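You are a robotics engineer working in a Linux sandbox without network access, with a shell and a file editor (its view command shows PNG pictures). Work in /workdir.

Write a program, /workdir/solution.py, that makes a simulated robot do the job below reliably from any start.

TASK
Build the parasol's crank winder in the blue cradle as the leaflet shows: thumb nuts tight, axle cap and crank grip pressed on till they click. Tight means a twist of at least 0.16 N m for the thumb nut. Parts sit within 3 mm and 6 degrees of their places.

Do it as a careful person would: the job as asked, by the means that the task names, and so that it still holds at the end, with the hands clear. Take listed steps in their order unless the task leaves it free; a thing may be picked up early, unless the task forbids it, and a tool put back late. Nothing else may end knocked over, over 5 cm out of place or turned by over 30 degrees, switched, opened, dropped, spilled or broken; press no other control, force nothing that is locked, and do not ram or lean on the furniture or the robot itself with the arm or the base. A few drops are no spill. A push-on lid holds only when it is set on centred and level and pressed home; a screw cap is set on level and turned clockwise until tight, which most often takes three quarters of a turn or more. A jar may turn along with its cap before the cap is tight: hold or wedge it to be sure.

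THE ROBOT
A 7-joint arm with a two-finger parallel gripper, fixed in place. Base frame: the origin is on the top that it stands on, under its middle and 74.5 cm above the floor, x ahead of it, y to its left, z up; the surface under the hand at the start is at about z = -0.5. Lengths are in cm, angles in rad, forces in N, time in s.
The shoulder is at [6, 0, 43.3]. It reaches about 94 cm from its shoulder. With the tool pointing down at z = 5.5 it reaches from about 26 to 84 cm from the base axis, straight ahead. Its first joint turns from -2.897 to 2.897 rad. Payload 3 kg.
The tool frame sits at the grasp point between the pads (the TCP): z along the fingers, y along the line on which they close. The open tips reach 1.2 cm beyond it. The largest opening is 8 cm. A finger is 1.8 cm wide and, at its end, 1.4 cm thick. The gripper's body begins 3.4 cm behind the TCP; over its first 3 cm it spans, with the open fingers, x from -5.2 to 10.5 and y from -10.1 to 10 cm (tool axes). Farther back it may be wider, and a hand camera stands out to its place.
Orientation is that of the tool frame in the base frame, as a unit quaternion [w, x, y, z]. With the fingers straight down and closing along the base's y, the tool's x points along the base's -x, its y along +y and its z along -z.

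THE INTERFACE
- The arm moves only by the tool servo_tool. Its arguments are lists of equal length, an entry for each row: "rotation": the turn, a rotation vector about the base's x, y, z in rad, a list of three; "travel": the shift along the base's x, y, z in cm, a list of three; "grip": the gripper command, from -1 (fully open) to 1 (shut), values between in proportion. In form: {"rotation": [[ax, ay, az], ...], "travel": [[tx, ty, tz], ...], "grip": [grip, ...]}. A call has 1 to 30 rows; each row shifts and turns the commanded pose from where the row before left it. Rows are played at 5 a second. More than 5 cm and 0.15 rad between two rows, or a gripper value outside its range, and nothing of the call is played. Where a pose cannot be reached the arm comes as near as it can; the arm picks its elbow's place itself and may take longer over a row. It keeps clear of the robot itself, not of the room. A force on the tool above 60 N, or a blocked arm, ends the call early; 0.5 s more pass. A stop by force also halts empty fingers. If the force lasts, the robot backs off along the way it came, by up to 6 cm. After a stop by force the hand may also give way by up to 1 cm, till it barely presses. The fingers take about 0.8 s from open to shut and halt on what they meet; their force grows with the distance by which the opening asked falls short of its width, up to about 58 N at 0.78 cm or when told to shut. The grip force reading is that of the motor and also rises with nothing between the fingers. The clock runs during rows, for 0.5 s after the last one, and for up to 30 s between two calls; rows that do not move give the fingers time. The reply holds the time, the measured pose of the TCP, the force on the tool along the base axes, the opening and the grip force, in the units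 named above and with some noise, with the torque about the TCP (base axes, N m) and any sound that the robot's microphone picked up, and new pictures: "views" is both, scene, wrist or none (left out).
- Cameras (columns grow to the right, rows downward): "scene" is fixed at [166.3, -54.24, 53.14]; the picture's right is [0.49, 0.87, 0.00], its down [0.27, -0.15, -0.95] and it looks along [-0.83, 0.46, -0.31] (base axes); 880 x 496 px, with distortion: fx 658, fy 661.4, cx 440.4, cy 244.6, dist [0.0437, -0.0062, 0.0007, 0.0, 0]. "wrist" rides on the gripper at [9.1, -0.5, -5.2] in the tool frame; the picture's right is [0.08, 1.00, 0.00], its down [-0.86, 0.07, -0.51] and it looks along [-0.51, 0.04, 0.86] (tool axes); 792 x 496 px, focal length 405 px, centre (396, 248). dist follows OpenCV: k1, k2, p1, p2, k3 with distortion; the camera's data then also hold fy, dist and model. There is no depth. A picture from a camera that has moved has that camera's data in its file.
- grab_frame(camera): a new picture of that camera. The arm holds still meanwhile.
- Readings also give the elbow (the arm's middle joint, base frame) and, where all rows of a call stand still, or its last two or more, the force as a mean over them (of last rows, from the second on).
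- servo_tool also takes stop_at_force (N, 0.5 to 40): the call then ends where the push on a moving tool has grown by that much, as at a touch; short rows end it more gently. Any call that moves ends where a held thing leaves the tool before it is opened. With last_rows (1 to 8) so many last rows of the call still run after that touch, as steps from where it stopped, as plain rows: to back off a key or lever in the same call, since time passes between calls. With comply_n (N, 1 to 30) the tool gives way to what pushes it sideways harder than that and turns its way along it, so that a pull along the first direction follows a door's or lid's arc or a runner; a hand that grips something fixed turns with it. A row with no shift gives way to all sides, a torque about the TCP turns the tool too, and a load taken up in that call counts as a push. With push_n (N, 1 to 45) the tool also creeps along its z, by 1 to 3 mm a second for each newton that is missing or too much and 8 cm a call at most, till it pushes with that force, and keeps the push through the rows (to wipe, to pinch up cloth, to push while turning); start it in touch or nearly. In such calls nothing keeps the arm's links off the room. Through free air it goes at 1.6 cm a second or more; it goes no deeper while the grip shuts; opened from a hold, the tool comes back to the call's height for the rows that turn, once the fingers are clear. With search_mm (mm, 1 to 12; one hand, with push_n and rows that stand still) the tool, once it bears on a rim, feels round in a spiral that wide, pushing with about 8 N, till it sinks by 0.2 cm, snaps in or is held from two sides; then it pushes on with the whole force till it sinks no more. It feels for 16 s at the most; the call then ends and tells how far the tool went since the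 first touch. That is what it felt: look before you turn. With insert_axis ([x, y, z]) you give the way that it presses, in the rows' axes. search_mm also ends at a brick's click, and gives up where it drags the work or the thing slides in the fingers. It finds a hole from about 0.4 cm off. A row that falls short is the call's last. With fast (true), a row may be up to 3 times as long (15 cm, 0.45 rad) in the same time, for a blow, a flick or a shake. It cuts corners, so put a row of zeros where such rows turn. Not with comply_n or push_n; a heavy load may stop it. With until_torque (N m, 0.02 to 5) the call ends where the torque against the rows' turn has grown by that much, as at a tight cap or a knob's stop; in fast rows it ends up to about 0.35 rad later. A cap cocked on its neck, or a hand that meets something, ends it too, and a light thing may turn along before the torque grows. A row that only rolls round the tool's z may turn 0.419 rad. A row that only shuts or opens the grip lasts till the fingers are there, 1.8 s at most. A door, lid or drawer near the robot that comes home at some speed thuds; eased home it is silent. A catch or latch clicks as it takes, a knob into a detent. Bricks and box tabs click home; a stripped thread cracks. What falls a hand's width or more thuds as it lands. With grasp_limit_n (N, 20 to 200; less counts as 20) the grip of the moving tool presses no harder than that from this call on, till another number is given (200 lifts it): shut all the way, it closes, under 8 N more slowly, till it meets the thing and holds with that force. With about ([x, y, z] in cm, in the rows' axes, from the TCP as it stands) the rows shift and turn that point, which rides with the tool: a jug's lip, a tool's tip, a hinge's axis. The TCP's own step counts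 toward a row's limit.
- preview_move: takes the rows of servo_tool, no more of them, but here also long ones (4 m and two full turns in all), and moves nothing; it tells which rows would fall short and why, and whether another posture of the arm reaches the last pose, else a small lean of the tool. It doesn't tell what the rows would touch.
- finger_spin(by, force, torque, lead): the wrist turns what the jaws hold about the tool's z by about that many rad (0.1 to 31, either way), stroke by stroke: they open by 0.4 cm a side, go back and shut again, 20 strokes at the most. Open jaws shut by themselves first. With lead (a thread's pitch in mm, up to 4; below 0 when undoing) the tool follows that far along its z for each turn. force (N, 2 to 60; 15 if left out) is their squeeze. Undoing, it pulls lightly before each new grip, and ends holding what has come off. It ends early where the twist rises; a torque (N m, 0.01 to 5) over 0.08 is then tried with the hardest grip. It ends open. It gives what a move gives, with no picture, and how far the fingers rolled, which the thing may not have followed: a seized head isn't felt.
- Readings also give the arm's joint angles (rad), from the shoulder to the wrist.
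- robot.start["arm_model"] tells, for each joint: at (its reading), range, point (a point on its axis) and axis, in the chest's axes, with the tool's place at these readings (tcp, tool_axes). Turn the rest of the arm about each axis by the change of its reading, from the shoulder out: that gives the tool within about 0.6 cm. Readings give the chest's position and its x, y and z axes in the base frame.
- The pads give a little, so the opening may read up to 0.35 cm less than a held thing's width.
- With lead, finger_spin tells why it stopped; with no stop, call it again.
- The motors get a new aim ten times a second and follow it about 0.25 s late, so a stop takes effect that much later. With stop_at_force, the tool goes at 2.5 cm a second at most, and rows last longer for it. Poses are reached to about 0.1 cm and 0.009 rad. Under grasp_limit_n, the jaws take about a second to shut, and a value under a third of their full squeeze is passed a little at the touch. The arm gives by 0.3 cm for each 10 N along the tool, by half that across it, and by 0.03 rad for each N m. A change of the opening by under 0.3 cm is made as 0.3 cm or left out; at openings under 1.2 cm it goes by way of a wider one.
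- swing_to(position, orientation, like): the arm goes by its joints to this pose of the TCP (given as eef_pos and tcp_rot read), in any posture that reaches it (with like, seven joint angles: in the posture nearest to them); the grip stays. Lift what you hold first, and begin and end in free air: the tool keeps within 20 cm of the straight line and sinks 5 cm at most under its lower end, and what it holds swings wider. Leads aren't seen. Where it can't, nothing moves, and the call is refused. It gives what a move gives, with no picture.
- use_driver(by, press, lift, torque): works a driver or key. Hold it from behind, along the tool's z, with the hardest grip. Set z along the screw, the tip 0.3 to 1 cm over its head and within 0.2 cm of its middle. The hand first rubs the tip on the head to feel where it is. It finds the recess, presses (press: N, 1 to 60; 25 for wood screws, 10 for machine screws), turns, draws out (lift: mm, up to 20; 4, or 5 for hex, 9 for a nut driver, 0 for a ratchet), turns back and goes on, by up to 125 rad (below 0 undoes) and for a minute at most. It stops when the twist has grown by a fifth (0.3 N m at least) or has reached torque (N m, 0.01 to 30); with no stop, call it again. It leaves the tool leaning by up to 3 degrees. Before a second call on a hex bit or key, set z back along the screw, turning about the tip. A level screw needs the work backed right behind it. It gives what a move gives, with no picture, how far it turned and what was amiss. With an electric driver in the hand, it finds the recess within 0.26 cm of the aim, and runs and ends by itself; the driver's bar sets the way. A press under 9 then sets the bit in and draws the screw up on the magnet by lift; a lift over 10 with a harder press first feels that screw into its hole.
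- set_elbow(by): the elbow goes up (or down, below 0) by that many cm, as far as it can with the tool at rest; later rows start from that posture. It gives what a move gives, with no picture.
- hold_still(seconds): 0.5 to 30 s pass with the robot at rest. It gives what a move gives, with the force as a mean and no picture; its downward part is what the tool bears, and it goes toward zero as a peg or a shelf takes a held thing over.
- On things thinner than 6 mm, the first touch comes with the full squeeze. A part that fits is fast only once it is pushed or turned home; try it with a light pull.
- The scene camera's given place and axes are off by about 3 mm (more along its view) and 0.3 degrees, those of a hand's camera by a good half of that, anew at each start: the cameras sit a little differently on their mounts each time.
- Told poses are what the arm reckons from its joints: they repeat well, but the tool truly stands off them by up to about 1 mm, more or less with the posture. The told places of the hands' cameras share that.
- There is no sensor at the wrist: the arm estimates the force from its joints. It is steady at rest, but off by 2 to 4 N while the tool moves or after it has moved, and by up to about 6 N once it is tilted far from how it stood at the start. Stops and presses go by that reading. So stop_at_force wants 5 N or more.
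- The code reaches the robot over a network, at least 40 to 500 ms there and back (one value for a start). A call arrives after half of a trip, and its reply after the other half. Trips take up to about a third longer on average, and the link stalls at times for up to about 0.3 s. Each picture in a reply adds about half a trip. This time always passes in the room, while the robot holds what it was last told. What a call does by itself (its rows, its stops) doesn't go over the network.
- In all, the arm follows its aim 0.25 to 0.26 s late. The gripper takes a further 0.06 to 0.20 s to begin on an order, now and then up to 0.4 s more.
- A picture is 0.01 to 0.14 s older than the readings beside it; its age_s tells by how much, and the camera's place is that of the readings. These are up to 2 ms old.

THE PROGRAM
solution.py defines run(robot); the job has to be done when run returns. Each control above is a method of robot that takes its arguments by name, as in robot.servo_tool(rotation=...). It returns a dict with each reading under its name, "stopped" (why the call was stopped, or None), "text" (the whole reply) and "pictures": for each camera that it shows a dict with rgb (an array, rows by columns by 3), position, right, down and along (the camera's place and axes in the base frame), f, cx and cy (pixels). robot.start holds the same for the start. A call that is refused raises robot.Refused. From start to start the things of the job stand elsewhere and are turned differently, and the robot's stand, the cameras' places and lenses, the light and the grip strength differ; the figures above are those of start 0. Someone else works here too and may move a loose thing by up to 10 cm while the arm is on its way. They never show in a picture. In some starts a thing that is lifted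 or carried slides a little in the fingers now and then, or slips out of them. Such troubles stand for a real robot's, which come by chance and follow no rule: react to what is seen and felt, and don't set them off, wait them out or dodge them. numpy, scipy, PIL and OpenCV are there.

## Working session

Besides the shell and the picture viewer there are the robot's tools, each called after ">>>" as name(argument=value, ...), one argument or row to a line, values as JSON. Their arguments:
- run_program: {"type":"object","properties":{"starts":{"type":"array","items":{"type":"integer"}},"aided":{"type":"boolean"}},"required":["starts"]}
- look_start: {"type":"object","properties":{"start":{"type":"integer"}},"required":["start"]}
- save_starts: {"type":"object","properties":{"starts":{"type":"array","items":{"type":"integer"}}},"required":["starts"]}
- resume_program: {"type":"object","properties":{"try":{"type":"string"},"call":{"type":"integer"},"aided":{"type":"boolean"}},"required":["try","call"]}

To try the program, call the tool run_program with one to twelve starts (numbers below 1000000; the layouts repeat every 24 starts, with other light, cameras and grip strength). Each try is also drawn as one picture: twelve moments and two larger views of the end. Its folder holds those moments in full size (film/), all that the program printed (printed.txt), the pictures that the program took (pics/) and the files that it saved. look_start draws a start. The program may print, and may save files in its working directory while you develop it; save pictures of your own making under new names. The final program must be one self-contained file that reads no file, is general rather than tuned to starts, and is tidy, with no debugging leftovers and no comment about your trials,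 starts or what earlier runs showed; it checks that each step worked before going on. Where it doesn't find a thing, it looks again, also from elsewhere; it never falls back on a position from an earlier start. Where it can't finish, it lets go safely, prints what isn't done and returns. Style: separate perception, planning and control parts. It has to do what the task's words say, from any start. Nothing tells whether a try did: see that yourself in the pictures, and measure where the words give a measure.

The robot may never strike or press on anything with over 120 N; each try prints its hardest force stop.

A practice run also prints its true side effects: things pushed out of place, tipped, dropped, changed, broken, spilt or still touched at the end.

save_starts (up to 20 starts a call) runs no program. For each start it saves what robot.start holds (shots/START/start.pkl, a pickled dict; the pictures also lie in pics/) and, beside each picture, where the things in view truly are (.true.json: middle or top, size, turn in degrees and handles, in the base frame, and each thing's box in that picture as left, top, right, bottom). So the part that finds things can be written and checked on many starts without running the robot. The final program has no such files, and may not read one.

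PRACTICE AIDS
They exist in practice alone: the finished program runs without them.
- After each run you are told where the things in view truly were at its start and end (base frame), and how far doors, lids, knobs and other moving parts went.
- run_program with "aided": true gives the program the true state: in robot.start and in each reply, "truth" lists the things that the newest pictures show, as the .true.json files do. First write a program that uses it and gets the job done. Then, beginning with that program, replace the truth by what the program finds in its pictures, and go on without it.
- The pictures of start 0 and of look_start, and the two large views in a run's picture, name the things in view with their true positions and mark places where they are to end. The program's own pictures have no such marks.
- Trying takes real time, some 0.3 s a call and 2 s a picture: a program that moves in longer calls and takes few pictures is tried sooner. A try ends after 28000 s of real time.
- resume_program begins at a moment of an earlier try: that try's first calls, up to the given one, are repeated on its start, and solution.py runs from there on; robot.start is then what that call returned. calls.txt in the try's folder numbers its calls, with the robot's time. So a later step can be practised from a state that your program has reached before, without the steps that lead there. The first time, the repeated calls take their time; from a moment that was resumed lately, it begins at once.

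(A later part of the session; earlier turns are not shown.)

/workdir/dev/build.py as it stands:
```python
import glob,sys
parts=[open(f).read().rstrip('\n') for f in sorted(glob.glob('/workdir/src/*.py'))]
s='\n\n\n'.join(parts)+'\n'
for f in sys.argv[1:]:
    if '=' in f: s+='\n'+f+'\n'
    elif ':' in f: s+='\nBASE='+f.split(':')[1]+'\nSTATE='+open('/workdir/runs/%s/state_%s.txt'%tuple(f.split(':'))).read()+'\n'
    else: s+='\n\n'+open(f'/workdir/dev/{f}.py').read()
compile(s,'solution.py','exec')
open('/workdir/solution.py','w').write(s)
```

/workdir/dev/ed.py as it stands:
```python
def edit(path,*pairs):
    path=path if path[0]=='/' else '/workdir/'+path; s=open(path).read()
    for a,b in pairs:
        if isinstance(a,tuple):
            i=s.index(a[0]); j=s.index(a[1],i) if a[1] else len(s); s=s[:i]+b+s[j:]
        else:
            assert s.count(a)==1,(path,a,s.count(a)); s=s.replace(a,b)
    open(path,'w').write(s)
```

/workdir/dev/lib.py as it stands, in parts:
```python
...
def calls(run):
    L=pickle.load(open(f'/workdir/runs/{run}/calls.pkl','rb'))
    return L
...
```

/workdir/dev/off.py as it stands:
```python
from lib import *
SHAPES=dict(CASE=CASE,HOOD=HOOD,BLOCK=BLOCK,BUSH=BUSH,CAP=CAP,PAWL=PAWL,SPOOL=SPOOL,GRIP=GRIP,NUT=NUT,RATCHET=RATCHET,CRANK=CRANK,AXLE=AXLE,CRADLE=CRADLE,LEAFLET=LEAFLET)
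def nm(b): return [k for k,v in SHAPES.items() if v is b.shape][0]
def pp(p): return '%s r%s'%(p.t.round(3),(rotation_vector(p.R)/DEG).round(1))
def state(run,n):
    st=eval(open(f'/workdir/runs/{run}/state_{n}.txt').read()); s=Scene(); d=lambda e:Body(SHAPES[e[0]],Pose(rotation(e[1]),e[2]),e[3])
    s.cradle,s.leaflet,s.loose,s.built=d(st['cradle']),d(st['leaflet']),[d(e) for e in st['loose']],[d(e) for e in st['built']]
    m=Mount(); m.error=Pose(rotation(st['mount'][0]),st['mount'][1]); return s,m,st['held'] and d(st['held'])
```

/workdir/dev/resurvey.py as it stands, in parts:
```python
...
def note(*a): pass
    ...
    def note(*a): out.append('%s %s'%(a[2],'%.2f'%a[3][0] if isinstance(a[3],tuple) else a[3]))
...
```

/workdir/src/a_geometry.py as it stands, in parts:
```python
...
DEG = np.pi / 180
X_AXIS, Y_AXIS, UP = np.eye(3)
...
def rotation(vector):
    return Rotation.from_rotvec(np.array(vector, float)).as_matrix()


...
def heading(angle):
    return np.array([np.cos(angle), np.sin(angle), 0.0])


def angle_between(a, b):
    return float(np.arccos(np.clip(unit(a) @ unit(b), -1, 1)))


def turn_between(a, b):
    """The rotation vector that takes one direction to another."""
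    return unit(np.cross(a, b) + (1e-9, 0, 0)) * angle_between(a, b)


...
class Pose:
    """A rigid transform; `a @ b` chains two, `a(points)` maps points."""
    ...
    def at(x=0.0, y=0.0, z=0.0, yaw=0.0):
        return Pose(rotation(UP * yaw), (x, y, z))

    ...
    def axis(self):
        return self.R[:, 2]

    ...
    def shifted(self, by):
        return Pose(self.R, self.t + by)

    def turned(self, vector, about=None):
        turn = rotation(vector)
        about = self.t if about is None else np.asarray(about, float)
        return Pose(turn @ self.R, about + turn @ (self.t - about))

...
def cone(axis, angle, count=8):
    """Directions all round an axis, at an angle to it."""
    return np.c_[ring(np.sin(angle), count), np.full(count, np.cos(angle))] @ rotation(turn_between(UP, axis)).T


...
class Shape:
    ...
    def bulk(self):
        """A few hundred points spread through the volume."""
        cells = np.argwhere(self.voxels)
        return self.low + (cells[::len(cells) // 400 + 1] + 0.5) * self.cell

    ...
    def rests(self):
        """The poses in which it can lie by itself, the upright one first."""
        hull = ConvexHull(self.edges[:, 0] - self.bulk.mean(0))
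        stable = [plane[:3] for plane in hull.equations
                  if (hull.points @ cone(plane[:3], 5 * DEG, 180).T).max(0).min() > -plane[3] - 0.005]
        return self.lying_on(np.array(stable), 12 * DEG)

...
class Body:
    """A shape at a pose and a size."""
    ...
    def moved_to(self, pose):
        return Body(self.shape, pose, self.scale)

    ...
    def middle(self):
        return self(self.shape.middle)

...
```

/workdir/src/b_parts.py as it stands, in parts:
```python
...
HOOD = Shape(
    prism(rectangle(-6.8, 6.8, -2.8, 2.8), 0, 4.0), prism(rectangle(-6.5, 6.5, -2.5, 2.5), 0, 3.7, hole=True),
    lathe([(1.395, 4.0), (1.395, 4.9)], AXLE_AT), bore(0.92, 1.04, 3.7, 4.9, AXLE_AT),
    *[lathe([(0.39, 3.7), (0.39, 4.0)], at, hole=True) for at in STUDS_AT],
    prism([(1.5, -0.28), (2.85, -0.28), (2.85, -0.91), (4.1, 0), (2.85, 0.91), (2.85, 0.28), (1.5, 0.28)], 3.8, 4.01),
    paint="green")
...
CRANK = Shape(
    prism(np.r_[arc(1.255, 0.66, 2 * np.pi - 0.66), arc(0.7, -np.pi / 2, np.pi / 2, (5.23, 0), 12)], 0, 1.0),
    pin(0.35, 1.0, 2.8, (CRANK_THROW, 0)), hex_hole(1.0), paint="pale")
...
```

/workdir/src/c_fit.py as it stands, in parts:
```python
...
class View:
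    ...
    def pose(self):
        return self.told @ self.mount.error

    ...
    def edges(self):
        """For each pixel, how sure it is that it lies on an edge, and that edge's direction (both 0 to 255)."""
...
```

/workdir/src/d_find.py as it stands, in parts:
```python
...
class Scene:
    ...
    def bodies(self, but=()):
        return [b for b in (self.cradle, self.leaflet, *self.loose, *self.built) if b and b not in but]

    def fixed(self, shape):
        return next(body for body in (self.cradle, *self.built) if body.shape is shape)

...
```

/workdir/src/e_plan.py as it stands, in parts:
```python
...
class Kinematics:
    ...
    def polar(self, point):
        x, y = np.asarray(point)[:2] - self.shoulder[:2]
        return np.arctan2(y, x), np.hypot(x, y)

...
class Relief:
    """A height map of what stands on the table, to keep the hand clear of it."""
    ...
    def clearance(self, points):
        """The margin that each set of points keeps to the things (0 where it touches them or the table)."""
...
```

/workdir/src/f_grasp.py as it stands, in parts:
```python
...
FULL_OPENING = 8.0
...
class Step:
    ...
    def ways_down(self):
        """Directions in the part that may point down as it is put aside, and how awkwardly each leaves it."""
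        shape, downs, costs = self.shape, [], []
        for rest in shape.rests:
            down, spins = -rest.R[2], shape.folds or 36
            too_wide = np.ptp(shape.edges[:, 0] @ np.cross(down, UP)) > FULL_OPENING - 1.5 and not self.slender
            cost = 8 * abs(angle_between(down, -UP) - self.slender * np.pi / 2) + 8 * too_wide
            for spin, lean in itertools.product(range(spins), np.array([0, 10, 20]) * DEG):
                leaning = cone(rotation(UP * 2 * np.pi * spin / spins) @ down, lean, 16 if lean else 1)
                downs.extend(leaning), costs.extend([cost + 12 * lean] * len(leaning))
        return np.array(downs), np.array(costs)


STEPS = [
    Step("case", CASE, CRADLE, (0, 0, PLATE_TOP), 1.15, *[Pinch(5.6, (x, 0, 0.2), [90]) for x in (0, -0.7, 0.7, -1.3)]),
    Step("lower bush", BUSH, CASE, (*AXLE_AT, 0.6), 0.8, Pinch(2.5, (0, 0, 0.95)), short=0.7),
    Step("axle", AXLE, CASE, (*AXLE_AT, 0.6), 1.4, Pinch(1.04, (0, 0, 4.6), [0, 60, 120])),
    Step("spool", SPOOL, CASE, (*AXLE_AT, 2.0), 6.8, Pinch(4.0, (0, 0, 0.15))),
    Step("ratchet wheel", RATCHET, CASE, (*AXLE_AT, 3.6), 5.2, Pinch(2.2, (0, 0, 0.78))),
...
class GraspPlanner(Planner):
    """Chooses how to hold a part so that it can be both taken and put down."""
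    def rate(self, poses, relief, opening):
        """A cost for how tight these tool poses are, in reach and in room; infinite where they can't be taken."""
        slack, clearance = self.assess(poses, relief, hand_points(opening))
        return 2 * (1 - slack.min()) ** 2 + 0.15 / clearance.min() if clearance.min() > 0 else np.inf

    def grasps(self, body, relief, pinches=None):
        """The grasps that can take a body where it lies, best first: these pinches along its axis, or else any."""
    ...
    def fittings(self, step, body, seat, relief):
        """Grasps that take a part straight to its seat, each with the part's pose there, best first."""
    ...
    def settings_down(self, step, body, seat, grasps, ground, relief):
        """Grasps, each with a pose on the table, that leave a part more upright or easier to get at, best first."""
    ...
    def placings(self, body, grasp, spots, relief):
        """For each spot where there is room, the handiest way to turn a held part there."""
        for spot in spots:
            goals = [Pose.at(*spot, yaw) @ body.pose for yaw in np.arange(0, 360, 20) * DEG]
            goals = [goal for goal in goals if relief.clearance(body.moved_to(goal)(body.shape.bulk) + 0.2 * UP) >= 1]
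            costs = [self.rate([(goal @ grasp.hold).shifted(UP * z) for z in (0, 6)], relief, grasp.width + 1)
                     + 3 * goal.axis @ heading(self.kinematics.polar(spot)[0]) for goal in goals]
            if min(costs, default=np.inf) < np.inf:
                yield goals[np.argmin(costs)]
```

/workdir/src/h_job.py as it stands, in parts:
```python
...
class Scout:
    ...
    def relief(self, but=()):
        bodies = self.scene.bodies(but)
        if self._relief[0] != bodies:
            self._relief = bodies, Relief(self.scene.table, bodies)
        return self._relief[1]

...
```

```bash
cd /workdir/dev && cat > e_tmp.py <<'EOF'
from ed import edit
edit('src/f_grasp.py',
(("        shape, downs, costs = self.shape, [], []\n","        return np.array(downs), np.array(costs)"),
'''        shape, downs, costs = self.shape, [], []
        corners = shape.edges[:, 0] - shape.bulk.mean(0)
        for rest in shape.rests:
            spins = shape.folds or 36
            too_wide = np.ptp(corners @ np.cross(rest.R[2], UP)) > FULL_OPENING - 1.5 and not self.slender
            cost = 8 * abs(angle_between(rest.axis, UP) - self.slender * np.pi / 2) + 8 * too_wide
            for spin, lean in itertools.product(range(spins), np.array([0, 10, 20, 40, 55, 65]) * DEG):
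                down = rotation(UP * 2 * np.pi * spin / spins) @ -rest.R[2]
                leaning = cone(down, lean, 16 if lean else 1)
                if lean > 30 * DEG:  # only to those sides from which it sinks back
                    leaning = leaning[(corners @ cone(down, lean + 20 * DEG, 16).T).max(0) > (corners @ leaning.T).max(0)]
                downs.extend(leaning)
                costs.extend([cost + 10 * lean + 2 * min(lean, 20 * DEG)] * len(leaning))
'''))
EOF
python3 e_tmp.py; cat > v32.py <<'EOF'
from off import *
run='044_start133'; s,m,_=state(run,498); C=calls(run); P=GraspPlanner(C[0][2]); del C
st=eval(open(f'/workdir/runs/{run}/state_498.txt').read()); places=np.array(st['places'])
s.loose=[b for b in s.loose if b.shape is not CRANK]; built=s.built
def settle(b):
    c=b.shape.edges[:,0]-b.shape.bulk.mean(0); d=-b.pose.R[2]; h=lambda D:(c@D.T).max(0)
    for _ in range(200):
        D=cone(d,2*DEG,72); k=np.argmin(h(D))
        if h(D)[k]>=h(d[None])[0]-1e-4: break
        d=D[k]
    b=b.moved_to(b.pose.turned(turn_between(b.pose.R@d,-UP),about=b.middle)); return b.moved_to(b.pose.shifted(UP*(s.table-b.lowest)))
for k in map(int,sys.argv[1:]):
    step=STEPS[k]; s.built=built[:k]
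    if k>10: s.built=built+[Body(CRANK,s.fixed(HOOD).pose@Pose(t=STEPS[10].seat*s.scale),s.scale)]
    rel=Relief(s.table,s.bodies()); h=s.fixed(step.host); seat=Pose.at(*h(step.seat),h.pose.yaw); print(step.name,len(step.ways_down()[0]))
    for r in step.shape.rests[1:]:
      for yaw in (0.3,1.7,3.3) if step.shape is CRANK else (1,):
        b=Body(step.shape,Pose.at(60,8,s.table,yaw)@Pose(r.R,r.t*s.scale),s.scale); out=['%.0f'%(b.tilt/DEG)]; t0=time.time()
        for i in range(5):
            if P.fittings(step,b,seat,rel): out.append('OK'); break
            o=next(P.settings_down(step,b,seat,P.grasps(b,rel),places,rel),None)
            if not o: out.append('STUCK'); break
            g=b.moved_to(o[1]); b=settle(g); out.append('(%.0f)%.0f'%(g.tilt/DEG,b.tilt/DEG))
        print('  ',*out,'%.0fs'%(time.time()-t0),flush=True)
EOF
(timeout 550 python3 v32.py 10 1 11 4 > /tmp/a.txt & timeout 550 python3 v32.py 0 6 5 3 7 2 12 > /tmp/b.txt; wait); cat /tmp/a.txt /tmp/b.txt
```

```text
crank arm 415
   90 (20)1 OK 2s
   90 (20)1 OK 1s
   90 (40)0 OK 1s
   90 (20)1 OK 1s
   90 (20)1 OK 1s
   90 (20)1 OK 1s
   149 (65)1 OK 1s
   149 (65)1 OK 1s
   149 (149)149 (65)1 OK 3s
   149 (65)1 OK 1s
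   149 (149)149 (149)149 (149)149 (149)149 (149)149 5s
   149 (149)149 (149)149 (149)149 (149)149 (149)149 4s
   163 (163)163 (163)163 (163)163 (163)163 (163)163 6s
   163 (163)163 (163)163 (163)163 (163)163 (163)163 6s
   163 (65)1 OK 1s
lower bush 11129
   45 (0)0 OK 6s
   63 (0)0 OK 5s
   90 (20)0 OK 5s
   180 (99)90 (20)0 OK 11s
axle cap 8541
   90 (20)0 OK 4s
   134 (90)90 (20)0 OK 13s
   180 (109)90 (20)0 OK 15s
ratchet wheel 1355
   90 (20)0 OK 2s
   90 (20)0 OK 2s
   180 (99)180 (100)180 (99)180 (99)180 (100)180 15s
case 453
   90 (40)1 OK 1s
   90 (20)1 OK 1s
   90 (20)1 OK 2s
   90 (20)0 OK 1s
   115 STUCK 1s
   117 STUCK 1s
   180 (90)90 (20)0 OK 2s
hood 314
   90 (40)0 OK 1s
   90 (40)0 OK 1s
   90 (40)0 OK 1s
   90 (40)0 OK 1s
   180 (90)90 (90)90 (40)0 OK 4s
pawl 354
   90 (40)0 OK 1s
   90 (20)0 OK 1s
   90 (40)0 OK 1s
   90 (20)1 OK 2s
   90 (90)90 (90)90 (90)90 (90)90 (90)90 3s
   180 (100)90 (20)0 OK 5s
spool 2614
   90 (20)0 OK 2s
   90 (10)0 OK 2s
   90 (10)0 OK 2s
   90 (10)0 OK 3s
   90 (20)0 OK 2s
   90 (20)0 OK 3s
   90 (10)0 OK 2s
   90 (20)0 OK 3s
first thumb nut 3575
   90 (20)0 OK 3s
axle 874
   90 (90)90 OK 3s
   180 (110)90 (90)90 OK 10s
crank grip 6869
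   83 OK 1s
   135 (83)83 OK 11s
   180 (93)83 OK 18s
```

```bash
cd /workdir/dev && cat > e_tmp.py <<'EOF'
from ed import edit
edit('src/f_grasp.py',
(("                leaning = cone(down, lean, 16 if lean else 1)\n","                downs.extend(leaning)\n"),
'''                leaning = cone(down, lean, 16 if lean else 1)
                if lean:  # only to those sides from which it sinks back
                    leaning = leaning[(corners @ cone(down, 1.3 * lean, 16).T).max(0) > (corners @ leaning.T).max(0)]
'''))
EOF
python3 e_tmp.py; cat > v33.py <<'EOF'
import sys; sys.argv=sys.argv[:1]
exec(open('v32.py').read())
step=STEPS[10]; rel=Relief(s.table,s.bodies()); h=s.fixed(step.host); seat=Pose.at(*h(step.seat),h.pose.yaw)
for r in CRANK.rests[3:]:
  for yaw in (2.6,2.9,3.3,3.6,0.15):
    b=Body(CRANK,Pose.at(64,8,s.table,0)@Pose(r.R,r.t*s.scale),s.scale); b=b.moved_to(b.pose.turned(UP*(yaw-b.pose.yaw),b.middle))
    G=P.grasps(b,rel); G.sort(key=lambda g:g.hold.axis[2]); o=next(P.settings_down(step,b,seat,G,places,rel),None)
    print('%.0f'%(b.tilt/DEG),yaw,len(G),[(g.hold.t.round(1),g.hold.axis.round(2)) for g in G[:2]],o[1].R[:,0],o[1].R[:,2],o[1].t)
EOF
python3 v33.py; grep -n "def cone" -A8 ../src/a_geometry.py
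```

```text
149 2.6 231 [(array([6.6, 0.3, 0.4]), array([-0.86, -0.36,  0.37])), (array([ 3.6, -0.1,  0.7]), array([-0.87, -0.19,  0.46]))] [ 0.127 -0.44   0.889] [-0.598  0.681  0.423] [65.13  10.08   1.149]
149 2.9 235 [(array([6.6, 0.3, 0.4]), array([-0.79, -0.4 ,  0.46])), (array([ 0. ,  0.3, -0.1]), array([-0.67, -0.56,  0.49]))] [ 0.136 -0.971  0.197] [-0.457 -0.238 -0.857] [64.897 12.783  1.54 ]
149 3.3 237 [(array([ 0. ,  0.3, -0.1]), array([-0.59, -0.56,  0.59])), (array([-0.1,  0.1,  0.2]), array([-0.59, -0.56,  0.59]))] [ 0.136 -0.971  0.197] [-0.457 -0.238 -0.857] [64.897 12.783  1.54 ]
149 3.6 240 [(array([0.8, 0.3, 0.3]), array([-0.71, -0.43,  0.55])), (array([ 0.5,  0.5, -0.1]), array([-0.71, -0.43,  0.55]))] [ 0.136 -0.971  0.197] [-0.457 -0.238 -0.857] [64.897 12.783  1.54 ]
149 0.15 226 [(array([6.6, 0.3, 0.4]), array([-0.86, -0.36,  0.37])), (array([ 0.3,  0.6, -0.3]), array([-0.74, -0.55,  0.39]))] [ 0.127 -0.44   0.889] [-0.598  0.681  0.423] [65.13  10.08   1.149]
149 2.6 204 [(array([ 0. , -0.3, -0.1]), array([-0.67,  0.56,  0.49])), (array([ 0.3, -0.2,  0.4]), array([-0.59,  0.56,  0.59]))] [-0.52   0.831  0.197] [-0.503 -0.111 -0.857] [66.605  8.09   1.54 ]
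149 2.9 183 [(array([ 0. , -0.3, -0.1]), array([-0.67,  0.56,  0.49])), (array([ 0.3, -0.4, -0.1]), array([-0.71,  0.43,  0.55]))] [-0.52   0.831  0.197] [-0.503 -0.111 -0.857] [66.605  8.09   1.54 ]
149 3.3 175 [(array([ 0. , -0.3, -0.1]), array([-0.67,  0.56,  0.49])), (array([ 0.3, -0.4, -0.1]), array([-0.71,  0.43,  0.55]))] [-0.52   0.831  0.197] [-0.503 -0.111 -0.857] [66.605  8.09   1.54 ]
149 3.6 199 [(array([ 0.3, -0.5, -0.3]), array([-0.74,  0.55,  0.39])), (array([ 6.4, -0.3,  0.3]), array([-0.79,  0.4 ,  0.46]))] [-0.52   0.831  0.197] [-0.503 -0.111 -0.857] [66.605  8.09   1.54 ]
149 0.15 173 [(array([ 6.4, -0.3,  0.4]), array([-0.86,  0.36,  0.37])), (array([ 0.3, -0.5, -0.3]), array([-0.74,  0.55,  0.39]))] [ 0.456 -0.048  0.889] [-0.775  0.47   0.423] [64.574  9.416  1.149]
163 2.6 327 [(array([6.2, 0. , 0.4]), array([-0.9 ,  0.05,  0.42])), (array([ 6.2, -0.1, -0.2]), array([-0.9 ,  0.05,  0.42]))] [ 0.27  -0.37   0.889] [-0.795  0.436  0.423] [65.068 10.273  1.149]
163 2.9 341 [(array([6.2, 0. , 0.4]), array([-0.9 ,  0.05,  0.42])), (array([ 6.2, -0.1, -0.2]), array([-0.9 ,  0.05,  0.42]))] [ 0.27  -0.37   0.889] [-0.795  0.436  0.423] [65.068 10.273  1.149]
163 3.3 329 [(array([ 6.2, -0.1, -0.2]), array([-0.9 ,  0.05,  0.42])), (array([6.2, 0. , 0.4]), array([-0.9 ,  0.05,  0.42]))] [ 0.27  -0.37   0.889] [-0.795  0.436  0.423] [65.068 10.273  1.149]
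163 3.6 330 [(array([ 6.2, -0.1, -0.2]), array([-0.85,  0.07,  0.53])), (array([6.2, 0. , 0.4]), array([-0.85,  0.07,  0.53]))] [-0.948  0.163  0.273] [-0.288 -0.081 -0.954] [67.353  9.713  1.354]
163 0.15 367 [(array([-0.1,  0.1, -0.1]), array([-0.63,  0.33,  0.7 ])), (array([-0.5,  0.3, -0.2]), array([-0.63,  0.33,  0.7 ]))] [-0.948  0.163  0.273] [-0.288 -0.081 -0.954] [67.353  9.713  1.354]
105:def cone(axis, angle, count=8):
106-    """Directions all round an axis, at an angle to it."""
107-    return np.c_[ring(np.sin(angle), count), np.full(count, np.cos(angle))] @ rotation(turn_between(UP, axis)).T
108-
109-
110-def rectangle(x0, x1, y0, y1):
111-    return np.array([(x0, y0), (x1, y0), (x1, y1), (x0, y1)], float)
112-
113-
```

```bash
cd /workdir/dev && cat > e_tmp.py <<'EOF'
from ed import edit
edit('src/f_grasp.py',
("np.array([0, 10, 20, 40, 55, 65])","np.array([0, 10, 20, 40, 60, 74])"),
(("                    leaning = leaning[(corners","                downs.extend(leaning)\n"),
'''                    farther = cone(down, lean + min(0.3 * lean, 8 * DEG), 16)
                    leaning = leaning[(corners @ farther.T).max(0) > (corners @ leaning.T).max(0)]
'''))
EOF
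python3 e_tmp.py; (timeout 550 python3 v32.py 10 1 11 4 > /tmp/a.txt & timeout 550 python3 v32.py 0 6 5 3 7 2 12 > /tmp/b.txt; wait); cat /tmp/a.txt /tmp/b.txt | tr -s ' \n' ' ' | sed 's/s \([a-z]\)/s\n\1/g'
```

```text
crank arm 403 90 (20)1 OK 2s 90 (20)1 OK 1s 90 (40)0 OK 1s 90 (20)1 OK 1s 90 (20)1 OK 1s 90 (20)1 OK 1s 149 (60)0 OK 1s 149 (60)0 OK 1s 149 (149)149 (60)0 OK 3s 149 (74)1 OK 1s 149 (149)149 (149)149 (149)149 (149)149 (149)149 6s 149 (74)0 OK 1s 163 (163)163 (163)163 (163)163 (163)163 (163)163 6s 163 (163)163 (163)163 (163)163 (163)163 (163)163 6s 163 (74)1 OK 1s
lower bush 9501 45 (0)0 OK 6s 63 (0)0 OK 5s 90 (20)0 OK 4s 180 (99)90 (20)0 OK 12s
axle cap 7810 90 (20)0 OK 4s 134 (90)90 (20)0 OK 10s 180 (109)90 (20)0 OK 14s
ratchet wheel 1183 90 (20)0 OK 2s 90 (20)0 OK 2s 180 (99)180 (98)179 (99)180 (98)179 (99)180 15s
case 439 90 (40)1 OK 1s 90 (20)1 OK 1s 90 (20)1 OK 2s 90 (20)0 OK 1s 115 STUCK 1s 117 STUCK 0s 180 (90)90 (20)0 OK 2s
hood 308 90 (40)0 OK 1s 90 (40)0 OK 1s 90 (40)0 OK 1s 90 (40)0 OK 1s 180 (90)90 (90)90 (40)0 OK 3s
pawl 341 90 (40)0 OK 1s 90 (20)0 OK 1s 90 (40)0 OK 1s 90 (20)1 OK 2s 90 (90)90 (90)90 (90)90 (90)90 (90)90 3s 180 (100)90 (20)0 OK 5s
spool 2422 90 (20)0 OK 2s 90 (10)0 OK 2s 90 (10)0 OK 3s 90 (10)0 OK 2s 90 (20)0 OK 3s 90 (20)0 OK 2s 90 (10)0 OK 3s 90 (20)0 OK 2s
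first thumb nut 3572 90 (20)0 OK 3s
axle 496 90 (90)90 OK 2s 180 (110)90 (90)90 OK 9s
crank grip 5409 83 OK 1s 135 (83)83 OK 8s 180 (93)83 OK 17s 
```

```bash
cd /workdir/dev && cat > v33.py <<'EOF'
import sys; sys.argv=sys.argv[:1]
exec(open('v32.py').read())
step=STEPS[10]; rel=Relief(s.table,s.bodies()); h=s.fixed(step.host); seat=Pose.at(*h(step.seat),h.pose.yaw)
for at in ((65,9),(55,-8),(45,-10)):
 for r in CRANK.rests[3:]:
  out=[]
  for yaw in np.arange(0,360,20):
    b=Body(CRANK,Pose(r.R,r.t*s.scale+UP*s.table),s.scale); b=b.moved_to(b.pose.turned(UP*(yaw*DEG-b.pose.yaw),b.middle)); b=b.moved_to(b.pose.shifted(np.r_[at-b.middle[:2],0]))
    G=P.grasps(b,rel); o=next(P.settings_down(step,b,seat,G,places,rel),None)
    out.append('%3.0f'%(b.moved_to(o[1]).tilt/DEG))
  print(at,'%.0f'%(b.tilt/DEG),*out,flush=True)
EOF
python3 v33.py
```

```text
(65, 9) 149  60  74  74  74  74  74  60  60  60 149 149  74  74  74  74  74  60  60
(65, 9) 149  74  74  74  74  74 149  74  74  74  74  74  74  74  74  74  74  74  74
(65, 9) 163 163 163 163 163 163 163 163  74  74  74  74  74  74  74  74  74  74  74
(55, -8) 149  60  60  60  60  60  60  60  60 149 149 149 149 149 149  74  60  60  60
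(55, -8) 149  74  74  74 149 149 149 149 149 149  74  74  74  74  74  74  74  74  74
(55, -8) 163 163 163 163 163 163 163  74  74  74  74  74  74  74  74  74  74  74 163
(45, -10) 149  60  60  60  60  60  60  60  74 149 149 149 149 149 149  74  60  60  60
(45, -10) 149  74  74  74 149 149 149 149 149 149  74  74  74  74  74  74  74  74  74
(45, -10) 163 163 163 163 163 163 163  74  74  74  74  74  74  74  74  74  74 163 163
```

```bash
cd /workdir/dev && sed -i "s|out.append('(%.0f)%.0f'%(g.tilt/DEG,b.tilt/DEG))|out.append('(%.0f)%.0f'%(g.tilt/DEG,b.tilt/DEG)+('y%.0f@%s'%(b.pose.yaw/DEG,b.middle.round()) if i>2 else ''))|" v32.py && python3 v32.py 10 | tail -6
```

```text
   149 (74)1 OK 1s
   149 (149)149 (149)149 (149)149 (149)149y80@[65. 10.  1.] (149)149y80@[65. 10.  1.] 6s
   149 (74)0 OK 1s
   163 (163)163 (163)163 (163)163 (163)163y40@[65. 10.  1.] (163)163y40@[65. 10.  1.] 6s
   163 (163)163 (163)163 (163)163 (163)163y40@[65. 10.  1.] (163)163y40@[65. 10.  1.] 6s
   163 (74)1 OK 1s
```

```bash
cd /workdir/dev && sed -n 40,204p ../src/a_geometry.py; sed -n 250,280p ../src/a_geometry.py
```

```text
def heading(angle):
    return np.array([np.cos(angle), np.sin(angle), 0.0])


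def angle_between(a, b):
    return float(np.arccos(np.clip(unit(a) @ unit(b), -1, 1)))


def turn_between(a, b):
    """The rotation vector that takes one direction to another."""
    return unit(np.cross(a, b) + (1e-9, 0, 0)) * angle_between(a, b)


def flat_distance(a, b):
    return float(np.hypot(a[0] - b[0], a[1] - b[1]))


class Pose:
    """A rigid transform; `a @ b` chains two, `a(points)` maps points."""

    def __init__(self, R=None, t=(0, 0, 0)):
        self.R = np.eye(3) if R is None else np.array(R, float)
        self.t = np.array(t, float)

    @staticmethod
    def at(x=0.0, y=0.0, z=0.0, yaw=0.0):
        return Pose(rotation(UP * yaw), (x, y, z))

    def __matmul__(self, other):
        return Pose(self.R @ other.R, self.R @ other.t + self.t)

    def __call__(self, points):
        return np.asarray(points, float) @ self.R.T + self.t

    @property
    def inv(self):
        return Pose(self.R.T, -self.R.T @ self.t)

    @property
    def axis(self):
        return self.R[:, 2]

    @property
    def yaw(self):
        return float(np.arctan2(self.R[1, 0] - self.R[0, 1], self.R[0, 0] + self.R[1, 1]))

    def shifted(self, by):
        return Pose(self.R, self.t + by)

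    def turned(self, vector, about=None):
        turn = rotation(vector)
        about = self.t if about is None else np.asarray(about, float)
        return Pose(turn @ self.R, about + turn @ (self.t - about))

    def step_to(self, other):
        """The shift and the turn (a rotation vector) that lead to the other pose."""
        return other.t - self.t, rotation_vector(other.R @ self.R.T)


def ring(radius, sides=48, at=(0, 0)):
    angles = (np.arange(sides) + 0.5) * 2 * np.pi / sides
    return np.c_[np.cos(angles), np.sin(angles)] * radius + at


def cone(axis, angle, count=8):
    """Directions all round an axis, at an angle to it."""
    return np.c_[ring(np.sin(angle), count), np.full(count, np.cos(angle))] @ rotation(turn_between(UP, axis)).T


def rectangle(x0, x1, y0, y1):
    return np.array([(x0, y0), (x1, y0), (x1, y1), (x0, y1)], float)


class Solid:
    """Counter-clockwise outlines at rising heights, joined into a body or a hole."""

    def __init__(self, layers, hole=False):
        self.rings = np.array([np.c_[outline, np.full(len(outline), z)] for outline, z in layers])
        self.hole = hole

    def edges(self):
        """Each edge as its two ends and the normals of its two faces."""
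        rings, ahead = self.rings, np.roll(self.rings, -1, axis=1)
        walls = unit(np.cross(ahead[1:] - rings[:-1], rings[1:] - ahead[:-1]))
        walls = -walls if self.hole else walls
        cap = np.broadcast_to(UP, walls[:1].shape)
        faces = np.concatenate([-cap, walls, cap])
        level = np.stack([rings, ahead, faces[:-1], faces[1:]], axis=2)
        upright = np.stack([rings[:-1], rings[1:], np.roll(walls, 1, axis=1), walls], axis=2)
        return np.concatenate([level.reshape(-1, 4, 3), upright.reshape(-1, 4, 3)])

    def outline_at(self, z):
        heights = self.rings[:, 0, 2]
        if not heights[0] <= z < heights[-1]:
            return None
        k = np.searchsorted(heights, z, side="right") - 1
        share = (z - heights[k]) / (heights[k + 1] - heights[k])
        return (self.rings[k] * (1 - share) + self.rings[k + 1] * share)[:, :2]


def lathe(profile, at=(0, 0), **kind):
    return Solid([(ring(r, at=at), z) for r, z in profile], **kind)


def hexagon(profile, **kind):
    return Solid([(ring(flats / np.sqrt(3), 6), z) for flats, z in profile], **kind)


def prism(outline, z0, z1, **kind):
    return Solid([(np.array(outline, float), z) for z in (z0, z1)], **kind)


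class Shape:
    """The drawing of a thing: its edges, for matching to pictures, and its volume, for hiding."""

    def __init__(self, *solids, folds=1, reversible=False, paint=None, cell=0.05):
        self.solids = solids
        self.paint = paint
        self.folds = folds  # how often it looks the same in one turn about z; 0 for round things
        self.reversible = reversible  # whether it is the same upside down
        self.cell = cell
        self.edges = np.concatenate([solid.edges() for solid in solids])
        self.sharp = np.einsum("ij,ij->i", self.edges[:, 2], self.edges[:, 3]) < np.cos(25 * DEG)
        self.low, self.high = self.edges[:, 0].min(0), self.edges[:, 0].max(0)
        self.middle = (self.low + self.high) / 2
        self.radius = np.linalg.norm(self.high - self.low) / 2

    @cached_property
    def voxels(self):
        nx, ny, nz = np.ceil((self.high - self.low) / self.cell).astype(int)
        grid = np.zeros((nz, ny, nx), np.uint8)
        for solid in self.solids:
            for k in range(nz):
                outline = solid.outline_at(self.low[2] + (k + 0.5) * self.cell)
                if outline is not None:
                    corners = np.round(((outline - self.low[:2]) / self.cell - 0.5) * 16)
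                    cv2.fillPoly(grid[k], [corners.astype(np.int32)], int(not solid.hole), shift=4)
        return ndimage.binary_erosion(grid.transpose(2, 1, 0))

    @cached_property
    def bulk(self):
        """A few hundred points spread through the volume."""
        cells = np.argwhere(self.voxels)
        return self.low + (cells[::len(cells) // 400 + 1] + 0.5) * self.cell

    @cached_property
    def skin(self):
        """Points all over the surface."""
        solid = np.pad(self.voxels, 1)
        return self.low + (np.argwhere(ndimage.binary_dilation(solid) & ~solid) - 0.5) * self.cell

    def lying_on(self, downs, apart):
        """Poses on a table, the middle over the origin, with each distinct one of these directions pointing down."""
        poses, marks = [], []
        for down in downs[np.argsort(downs[:, 2])]:
            x, y, z = down
            mark = np.hypot(x, y) * heading(self.folds * np.arctan2(y, x)) + z * UP
            if z * self.reversible < 0.1 and all(angle_between(mark, other) > apart for other in marks):
                turn = rotation(turn_between(down, -UP))
                poses.append(Pose(turn, [*(-turn @ self.middle)[:2], (self.edges[:, 0] @ down).max()]))
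                marks.append(mark)
        return poses

    @cached_property

class Body:
    """A shape at a pose and a size."""

    def __init__(self, shape, pose, scale=1.0):
        self.shape, self.pose, self.scale = shape, pose, scale

    def __call__(self, points):
        return self.pose(np.asarray(points, float) * self.scale)

    def local(self, points):
        return (np.asarray(points) - self.pose.t) @ self.pose.R / self.scale

    def moved_to(self, pose):
        return Body(self.shape, pose, self.scale)

    @property
    def middle(self):
        return self(self.shape.middle)

    @property
    def radius(self):
        return self.shape.radius * self.scale

    @property
    def lowest(self):
        return self(self.shape.edges[:, 0])[:, 2].min()

    @property
    def tilt(self):
        return angle_between(self.pose.axis, UP)
```

```bash
cd /workdir && python3 dev/build.py 044_start133:498 TRIES=8 dbg rec
```

```text
(no output)
```

>>> resume_program(
  try="044_start133",
  call=498,
  aided=true,
)

```text
start 133: the program ran to its end; ended at 1115 s after 291 calls; force stops 0; side effects: none; picture: runs/045_start133/film.png
truly, at the start (base frame, cm): green winder case middle [77.2, 22.0, 3.3], turned 103.0 degrees; brass bush middle [42.4, 36.8, 0.6], turned 34.0 degrees; hex axle middle [58.3, 31.5, 4.7], turned -154.0 degrees; cord spool middle [11.3, 37.6, 0.7], turned -26.0 degrees; ratchet wheel middle [35.6, 8.2, 0.5], turned -167.0 degrees; red pawl middle [44.0, 3.2, 0.4], turned 4.0 degrees; green hood middle [22.6, 28.7, 2.5], turned 104.0 degrees; brass bush middle [54.6, 15.2, 0.6], turned -48.0 degrees; crank arm middle [47.6, 13.0, 0.6], turned 22.0 degrees; thumb nut middle [30.3, 17.1, 0.5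], turned 179.0 degrees; thumb nut middle [45.2, 32.3, 0.5], turned 8.0 degrees; red axle cap middle [19.5, 10.8, 0.6], turned 46.0 degrees; crank grip middle [71.4, 42.1, 1.0], turned 138.0 degrees; leaflet middle [37.6, 51.4, 13.7], turned 7.0 degrees; wooden axle block middle [58.3, 31.5, 1.2], turned 47.0 degrees
truly, at the end (base frame, cm): green winder case middle [43.7, 22.0, 4.2], turned 7.0 degrees; brass bush middle [43.1, 21.9, 7.4], turned 47.0 degrees; green hood middle [43.7, 22.0, 4.8], turned 7.0 degrees; crank arm middle [45.8, 22.2, 9.5], turned 7.0 degrees; thumb nut middle [37.7, 21.3, 7.2], turned -33.0 degrees; thumb nut middle [49.7, 22.7, 7.2], turned 151.0 degrees; red axle cap middle [43.1, 21.9, 10.1], turned 36.0 degrees; crank grip middle [48.8, 22.5, 10.9], turned -62.0 degrees; wooden axle block middle [58.3, 31.5, 1.2], turned 47.0 degrees; leaflet middle [37.6, 51.4, 13.7], turned 7.0 degrees
[143 p40] ===== withdrawal STATE 787
real 324 cpu 42 pics 40 mem 475
```

```bash
cd /workdir && head -40 runs/045_start133/log.txt | cut -c1-170; grep heard runs/045_start133/calls_log.txt | cut -c1-200
```

```text
[0 p1] ===== survey []
[0 p1] ===== crank arm STATE 499
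[4 p3] measure 0.46 0.55 moved [ 0.12 -0.09 -0.07] tilt 153.60 low -0.09
[4 p3] aside [-0.34 -0.02 -0.36] r[ -7.1  20.  147.6] tilt 14.00 [66.61  8.09  1.54] r[ -71.1 -136.5   27.4]
[10 p4] closed 2.43 want 2.83 [-0.02 -0.02  0.04] r[0.4 0.1 0.1]
[13 p4] down [ 0.07  0.   -0.09]
[15 p4] ===== crank arm STATE 524
[17 p6] measure 0.45 0.53 moved [-0.25 -0.12  0.05] tilt 149.12 low -0.01
[17 p6] aside [ 0.34 -0.14  0.36] r[-21.   41.4 167.7] tilt 0.00 [66.61  8.09  1.54] r[ -71.1 -136.5   27.4]
[21 p7] closed 2.79 want 2.85 [ 0.04 -0.04 -0.01] r[-0.1 -0.2  0. ]
[24 p7] down [ 0.06  0.02 -0.08]
[26 p7] ===== crank arm STATE 544
[28 p9] measure 0.53 0.62 moved [0.1  0.07 0.17] tilt 152.25 low 0.07
[28 p9] aside [6.5  0.09 0.17] r[  69.   -25.4 -138.3] tilt 42.00 [65.46 10.06  1.22] r[-11.5 -74.5 -34.2]
[35 p10] closed 1.41 want 1.87 [ 0.02  0.03 -0.01] r[ 0.2 -0.  -0.1]
[38 p10] down [ 0.09 -0.05 -0.2 ]
[40 p10] ===== crank arm STATE 567
[44 p12] measure 0.53 0.63 moved [-0.04  0.08 -2.44] tilt 0.15 low -0.06
[44 p12] direct [-0.    0.    1.37] r[ -0. 180.   0.] tilt 0.15 [43.04 21.98  8.22] r[0.  0.  6.7]
[50 p13] closed 2.70 want 2.69 [ 0.01  0.03 -0.01] r[0.  0.  0.1]
[52 p14] held 0.78 234 [ 0.09  0.04 -0.01] r[-0.1  0.3 -0. ]
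[52 p14]   host HOOD 0.65 422 [-0.08  0.06  0.02] r[-0. -0. -0.]
[54 p14] lowered [0.05 0.01 0.02] drop 0.00 False
[58 p16]   host HOOD 0.65 826 [ 0.07 -0.06 -0.  ] r[-0.  -0.  -0.1]
[58 p16] check 0.52 0.61 [ 0.11 -0.   -0.06] r[-0.   0.   0.6] free 0.62 [0.07 0.01 0.01] r[0.2 2.  0.2]
[58 p16] ===== axle cap STATE 600
[61 p18] measure 0.77 0.77 moved [-0.04  0.05 -0.01] tilt 0.06 low 0.07
[61 p18] aside [0.52 0.   1.44] r[-176.9   -0.    32.8] tilt 21.00 [44.55  6.   -0.07] r[0. 0. 0.]
[62 p19] forget CAP
axle cap: something has moved
[62 p19] ===== axle cap STATE 632
[67 p22] search Search CAP 0.69 [25.84  8.04 -0.06] r[-0.   0.   6.2]
[69 p24] measure 0.68 0.68 moved [ 0.06 -0.01  0.02] tilt 0.10 low 0.03
[69 p24] aside [0.48 0.   1.41] r[178.6  -0.  -21.8] tilt 14.00 [44.55  6.   -0.07] r[0. 0. 0.]
[74 p25] closed 2.03 want 2.09 [-0.    0.02 -0.03] r[-0.1 -0.2 -0.1]
[77 p25] down [-0.01 -0.04  0.03]
[79 p25] ===== axle cap STATE 684
[81 p27] measure 0.69 0.69 moved [-0.06  0.45 -0.03] tilt 0.14 low -0.04
[81 p27] direct [-0.    0.    1.53] r[-90.  155.9   0. ] tilt 0.14 [43.03 21.98  9.3 ] r[0.  0.  6.6]
[86 p28] closed 2.01 want 2.14 [-0.07 -0.02  0.05] r[-0.1 -0.1  0.2]
91 servo_ 1000.9 [0.0, 0.0, -2.0] {'stop_at_force': 16} -> [43.1, 22.07, 10.88] F [0.2, 0.8, 0.3] Tz 0.06 op 1.99 41.8 heard: snap stopped in row 5: the force on the tool changed by as much as was ask
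139 servo_ 1105.0 [-0.05, -0.0, -0.33]  -> [48.8, 22.73, 14.0] F [-3.8, -1.8, 20.4] Tz -0.03 op 0.0 32.7 heard: snap
```

```bash
cd /workdir/dev && cat > v33.py <<'EOF'
import sys; sys.argv=sys.argv[:1]
exec(open('v32.py').read())
step=STEPS[10]; rel=Relief(s.table,s.bodies()); h=s.fixed(step.host); seat=Pose.at(*h(step.seat),h.pose.yaw)
rng=np.random.default_rng(0)
for at in ((65,9),(65,9)):
 for r in CRANK.rests[3:]:
  out=[]; goals=set()
  for yaw in np.arange(0,360,20):
    b=Body(CRANK,Pose(r.R,r.t*s.scale+UP*s.table),s.scale); ang=lambda p:np.arctan2(p.axis[1],p.axis[0])
    b=b.moved_to(b.pose.turned(UP*(yaw*DEG-ang(b.pose)),b.middle).turned(rng.normal(0,1.5*DEG,3),b.middle)); b=b.moved_to(b.pose.shifted(np.r_[at-b.middle[:2],0]))
    G=P.grasps(b,rel); o=next(P.settings_down(step,b,seat,G,places,rel),None)
    out.append('%3.0f'%(b.moved_to(o[1]).tilt/DEG))
    if b.moved_to(o[1]).tilt>2: goals.add(round(ang(o[1])/DEG)%360)
  print(at,'%.0f:'%(b.tilt/DEG),*out,goals,flush=True)
EOF
python3 v33.py
```

```text
(65, 9) 148:  60  60  60 149 149 149  74  74 149  74  60  74  60  74 149 149 149  74 {208, 188, 228}
(65, 9) 147:  74  74  74 149 149 149  74 149  74  74 149 149  74  74 149  60  74  74 {193}
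(65, 9) 162:  74  74 163 149  74  74  74  74 149 163 149 163 163 149  74  74  74  74 {193, 196}
(65, 9) 149:  74  74  60  74  74 149 149 149  74 149  74  74  74  74 149 149 149 149 {208, 188, 228}
(65, 9) 147:  74  74  74 149  74 149  74  74  74  74  74 149 149 149  74 149  74  74 {193}
(65, 9) 161:  74  74 163  74  74  74  74  74 149 163 163 149 163 163  74  74  74  74 {193, 196}
```

```bash
cd /workdir/dev && cat > e_tmp.py <<'EOF'
from ed import edit
edit('src/f_grasp.py',
(("        for spot in spots:\n            goals = [Pose.at(*spot, yaw)","            if min(costs, default"),
'''        for spot in spots:
            # its top should point to the robot, unless it lies on its head
            away = heading(self.kinematics.polar(spot)[0]) * (1 if body.tilt < 140 * DEG else -2)
            goals = [Pose.at(*spot, yaw) @ body.pose for yaw in np.arange(0, 360, 20) * DEG]
            goals = [goal for goal in goals if relief.clearance(body.moved_to(goal)(body.shape.bulk) + 0.2 * UP) >= 1]
            costs = [self.rate([(goal @ grasp.hold).shifted(UP * z) for z in (0, 6)], relief, grasp.width + 1)
                     + 3 * goal.axis @ away for goal in goals]
'''))
EOF
python3 e_tmp.py; python3 v32.py 10 | tail -9; cd ..; awk 'length>120{print FILENAME": "FNR": "length}' src/*.py; grep -c "note(" src/*.py; python3 -m pyflakes --version; python3 -m pycodestyle --version
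```

```text
   149 (60)0 OK 1s
   149 (60)0 OK 1s
   149 (149)149 (60)0 OK 2s
   149 (74)1 OK 1s
   149 (149)149 (74)1 OK 2s
   149 (74)0 OK 1s
   163 (163)163 (74)1 OK 3s
   163 (163)163 (74)1 OK 3s
   163 (74)1 OK 1s
src/c_fit.py: 44: 121
src/d_find.py: 29: 121
src/e_plan.py: 83: 122
src/e_plan.py: 183: 123
src/f_grasp.py: 43: 128
src/f_grasp.py: 175: 140
src/h_job.py: 27: 130
src/h_job.py: 98: 121
src/h_job.py: 174: 125
src/h_job.py: 209: 178
src/i_build.py: 89: 122
src/i_build.py: 157: 124
src/i_build.py: 222: 127
src/i_build.py: 265: 140
src/a_geometry.py:0
src/b_parts.py:0
src/c_fit.py:0
src/d_find.py:0
src/e_plan.py:0
src/f_grasp.py:0
src/g_control.py:2
src/h_job.py:5
src/i_build.py:13
python3.13: No module named pyflakes
python3.13: No module named pycodestyle
```

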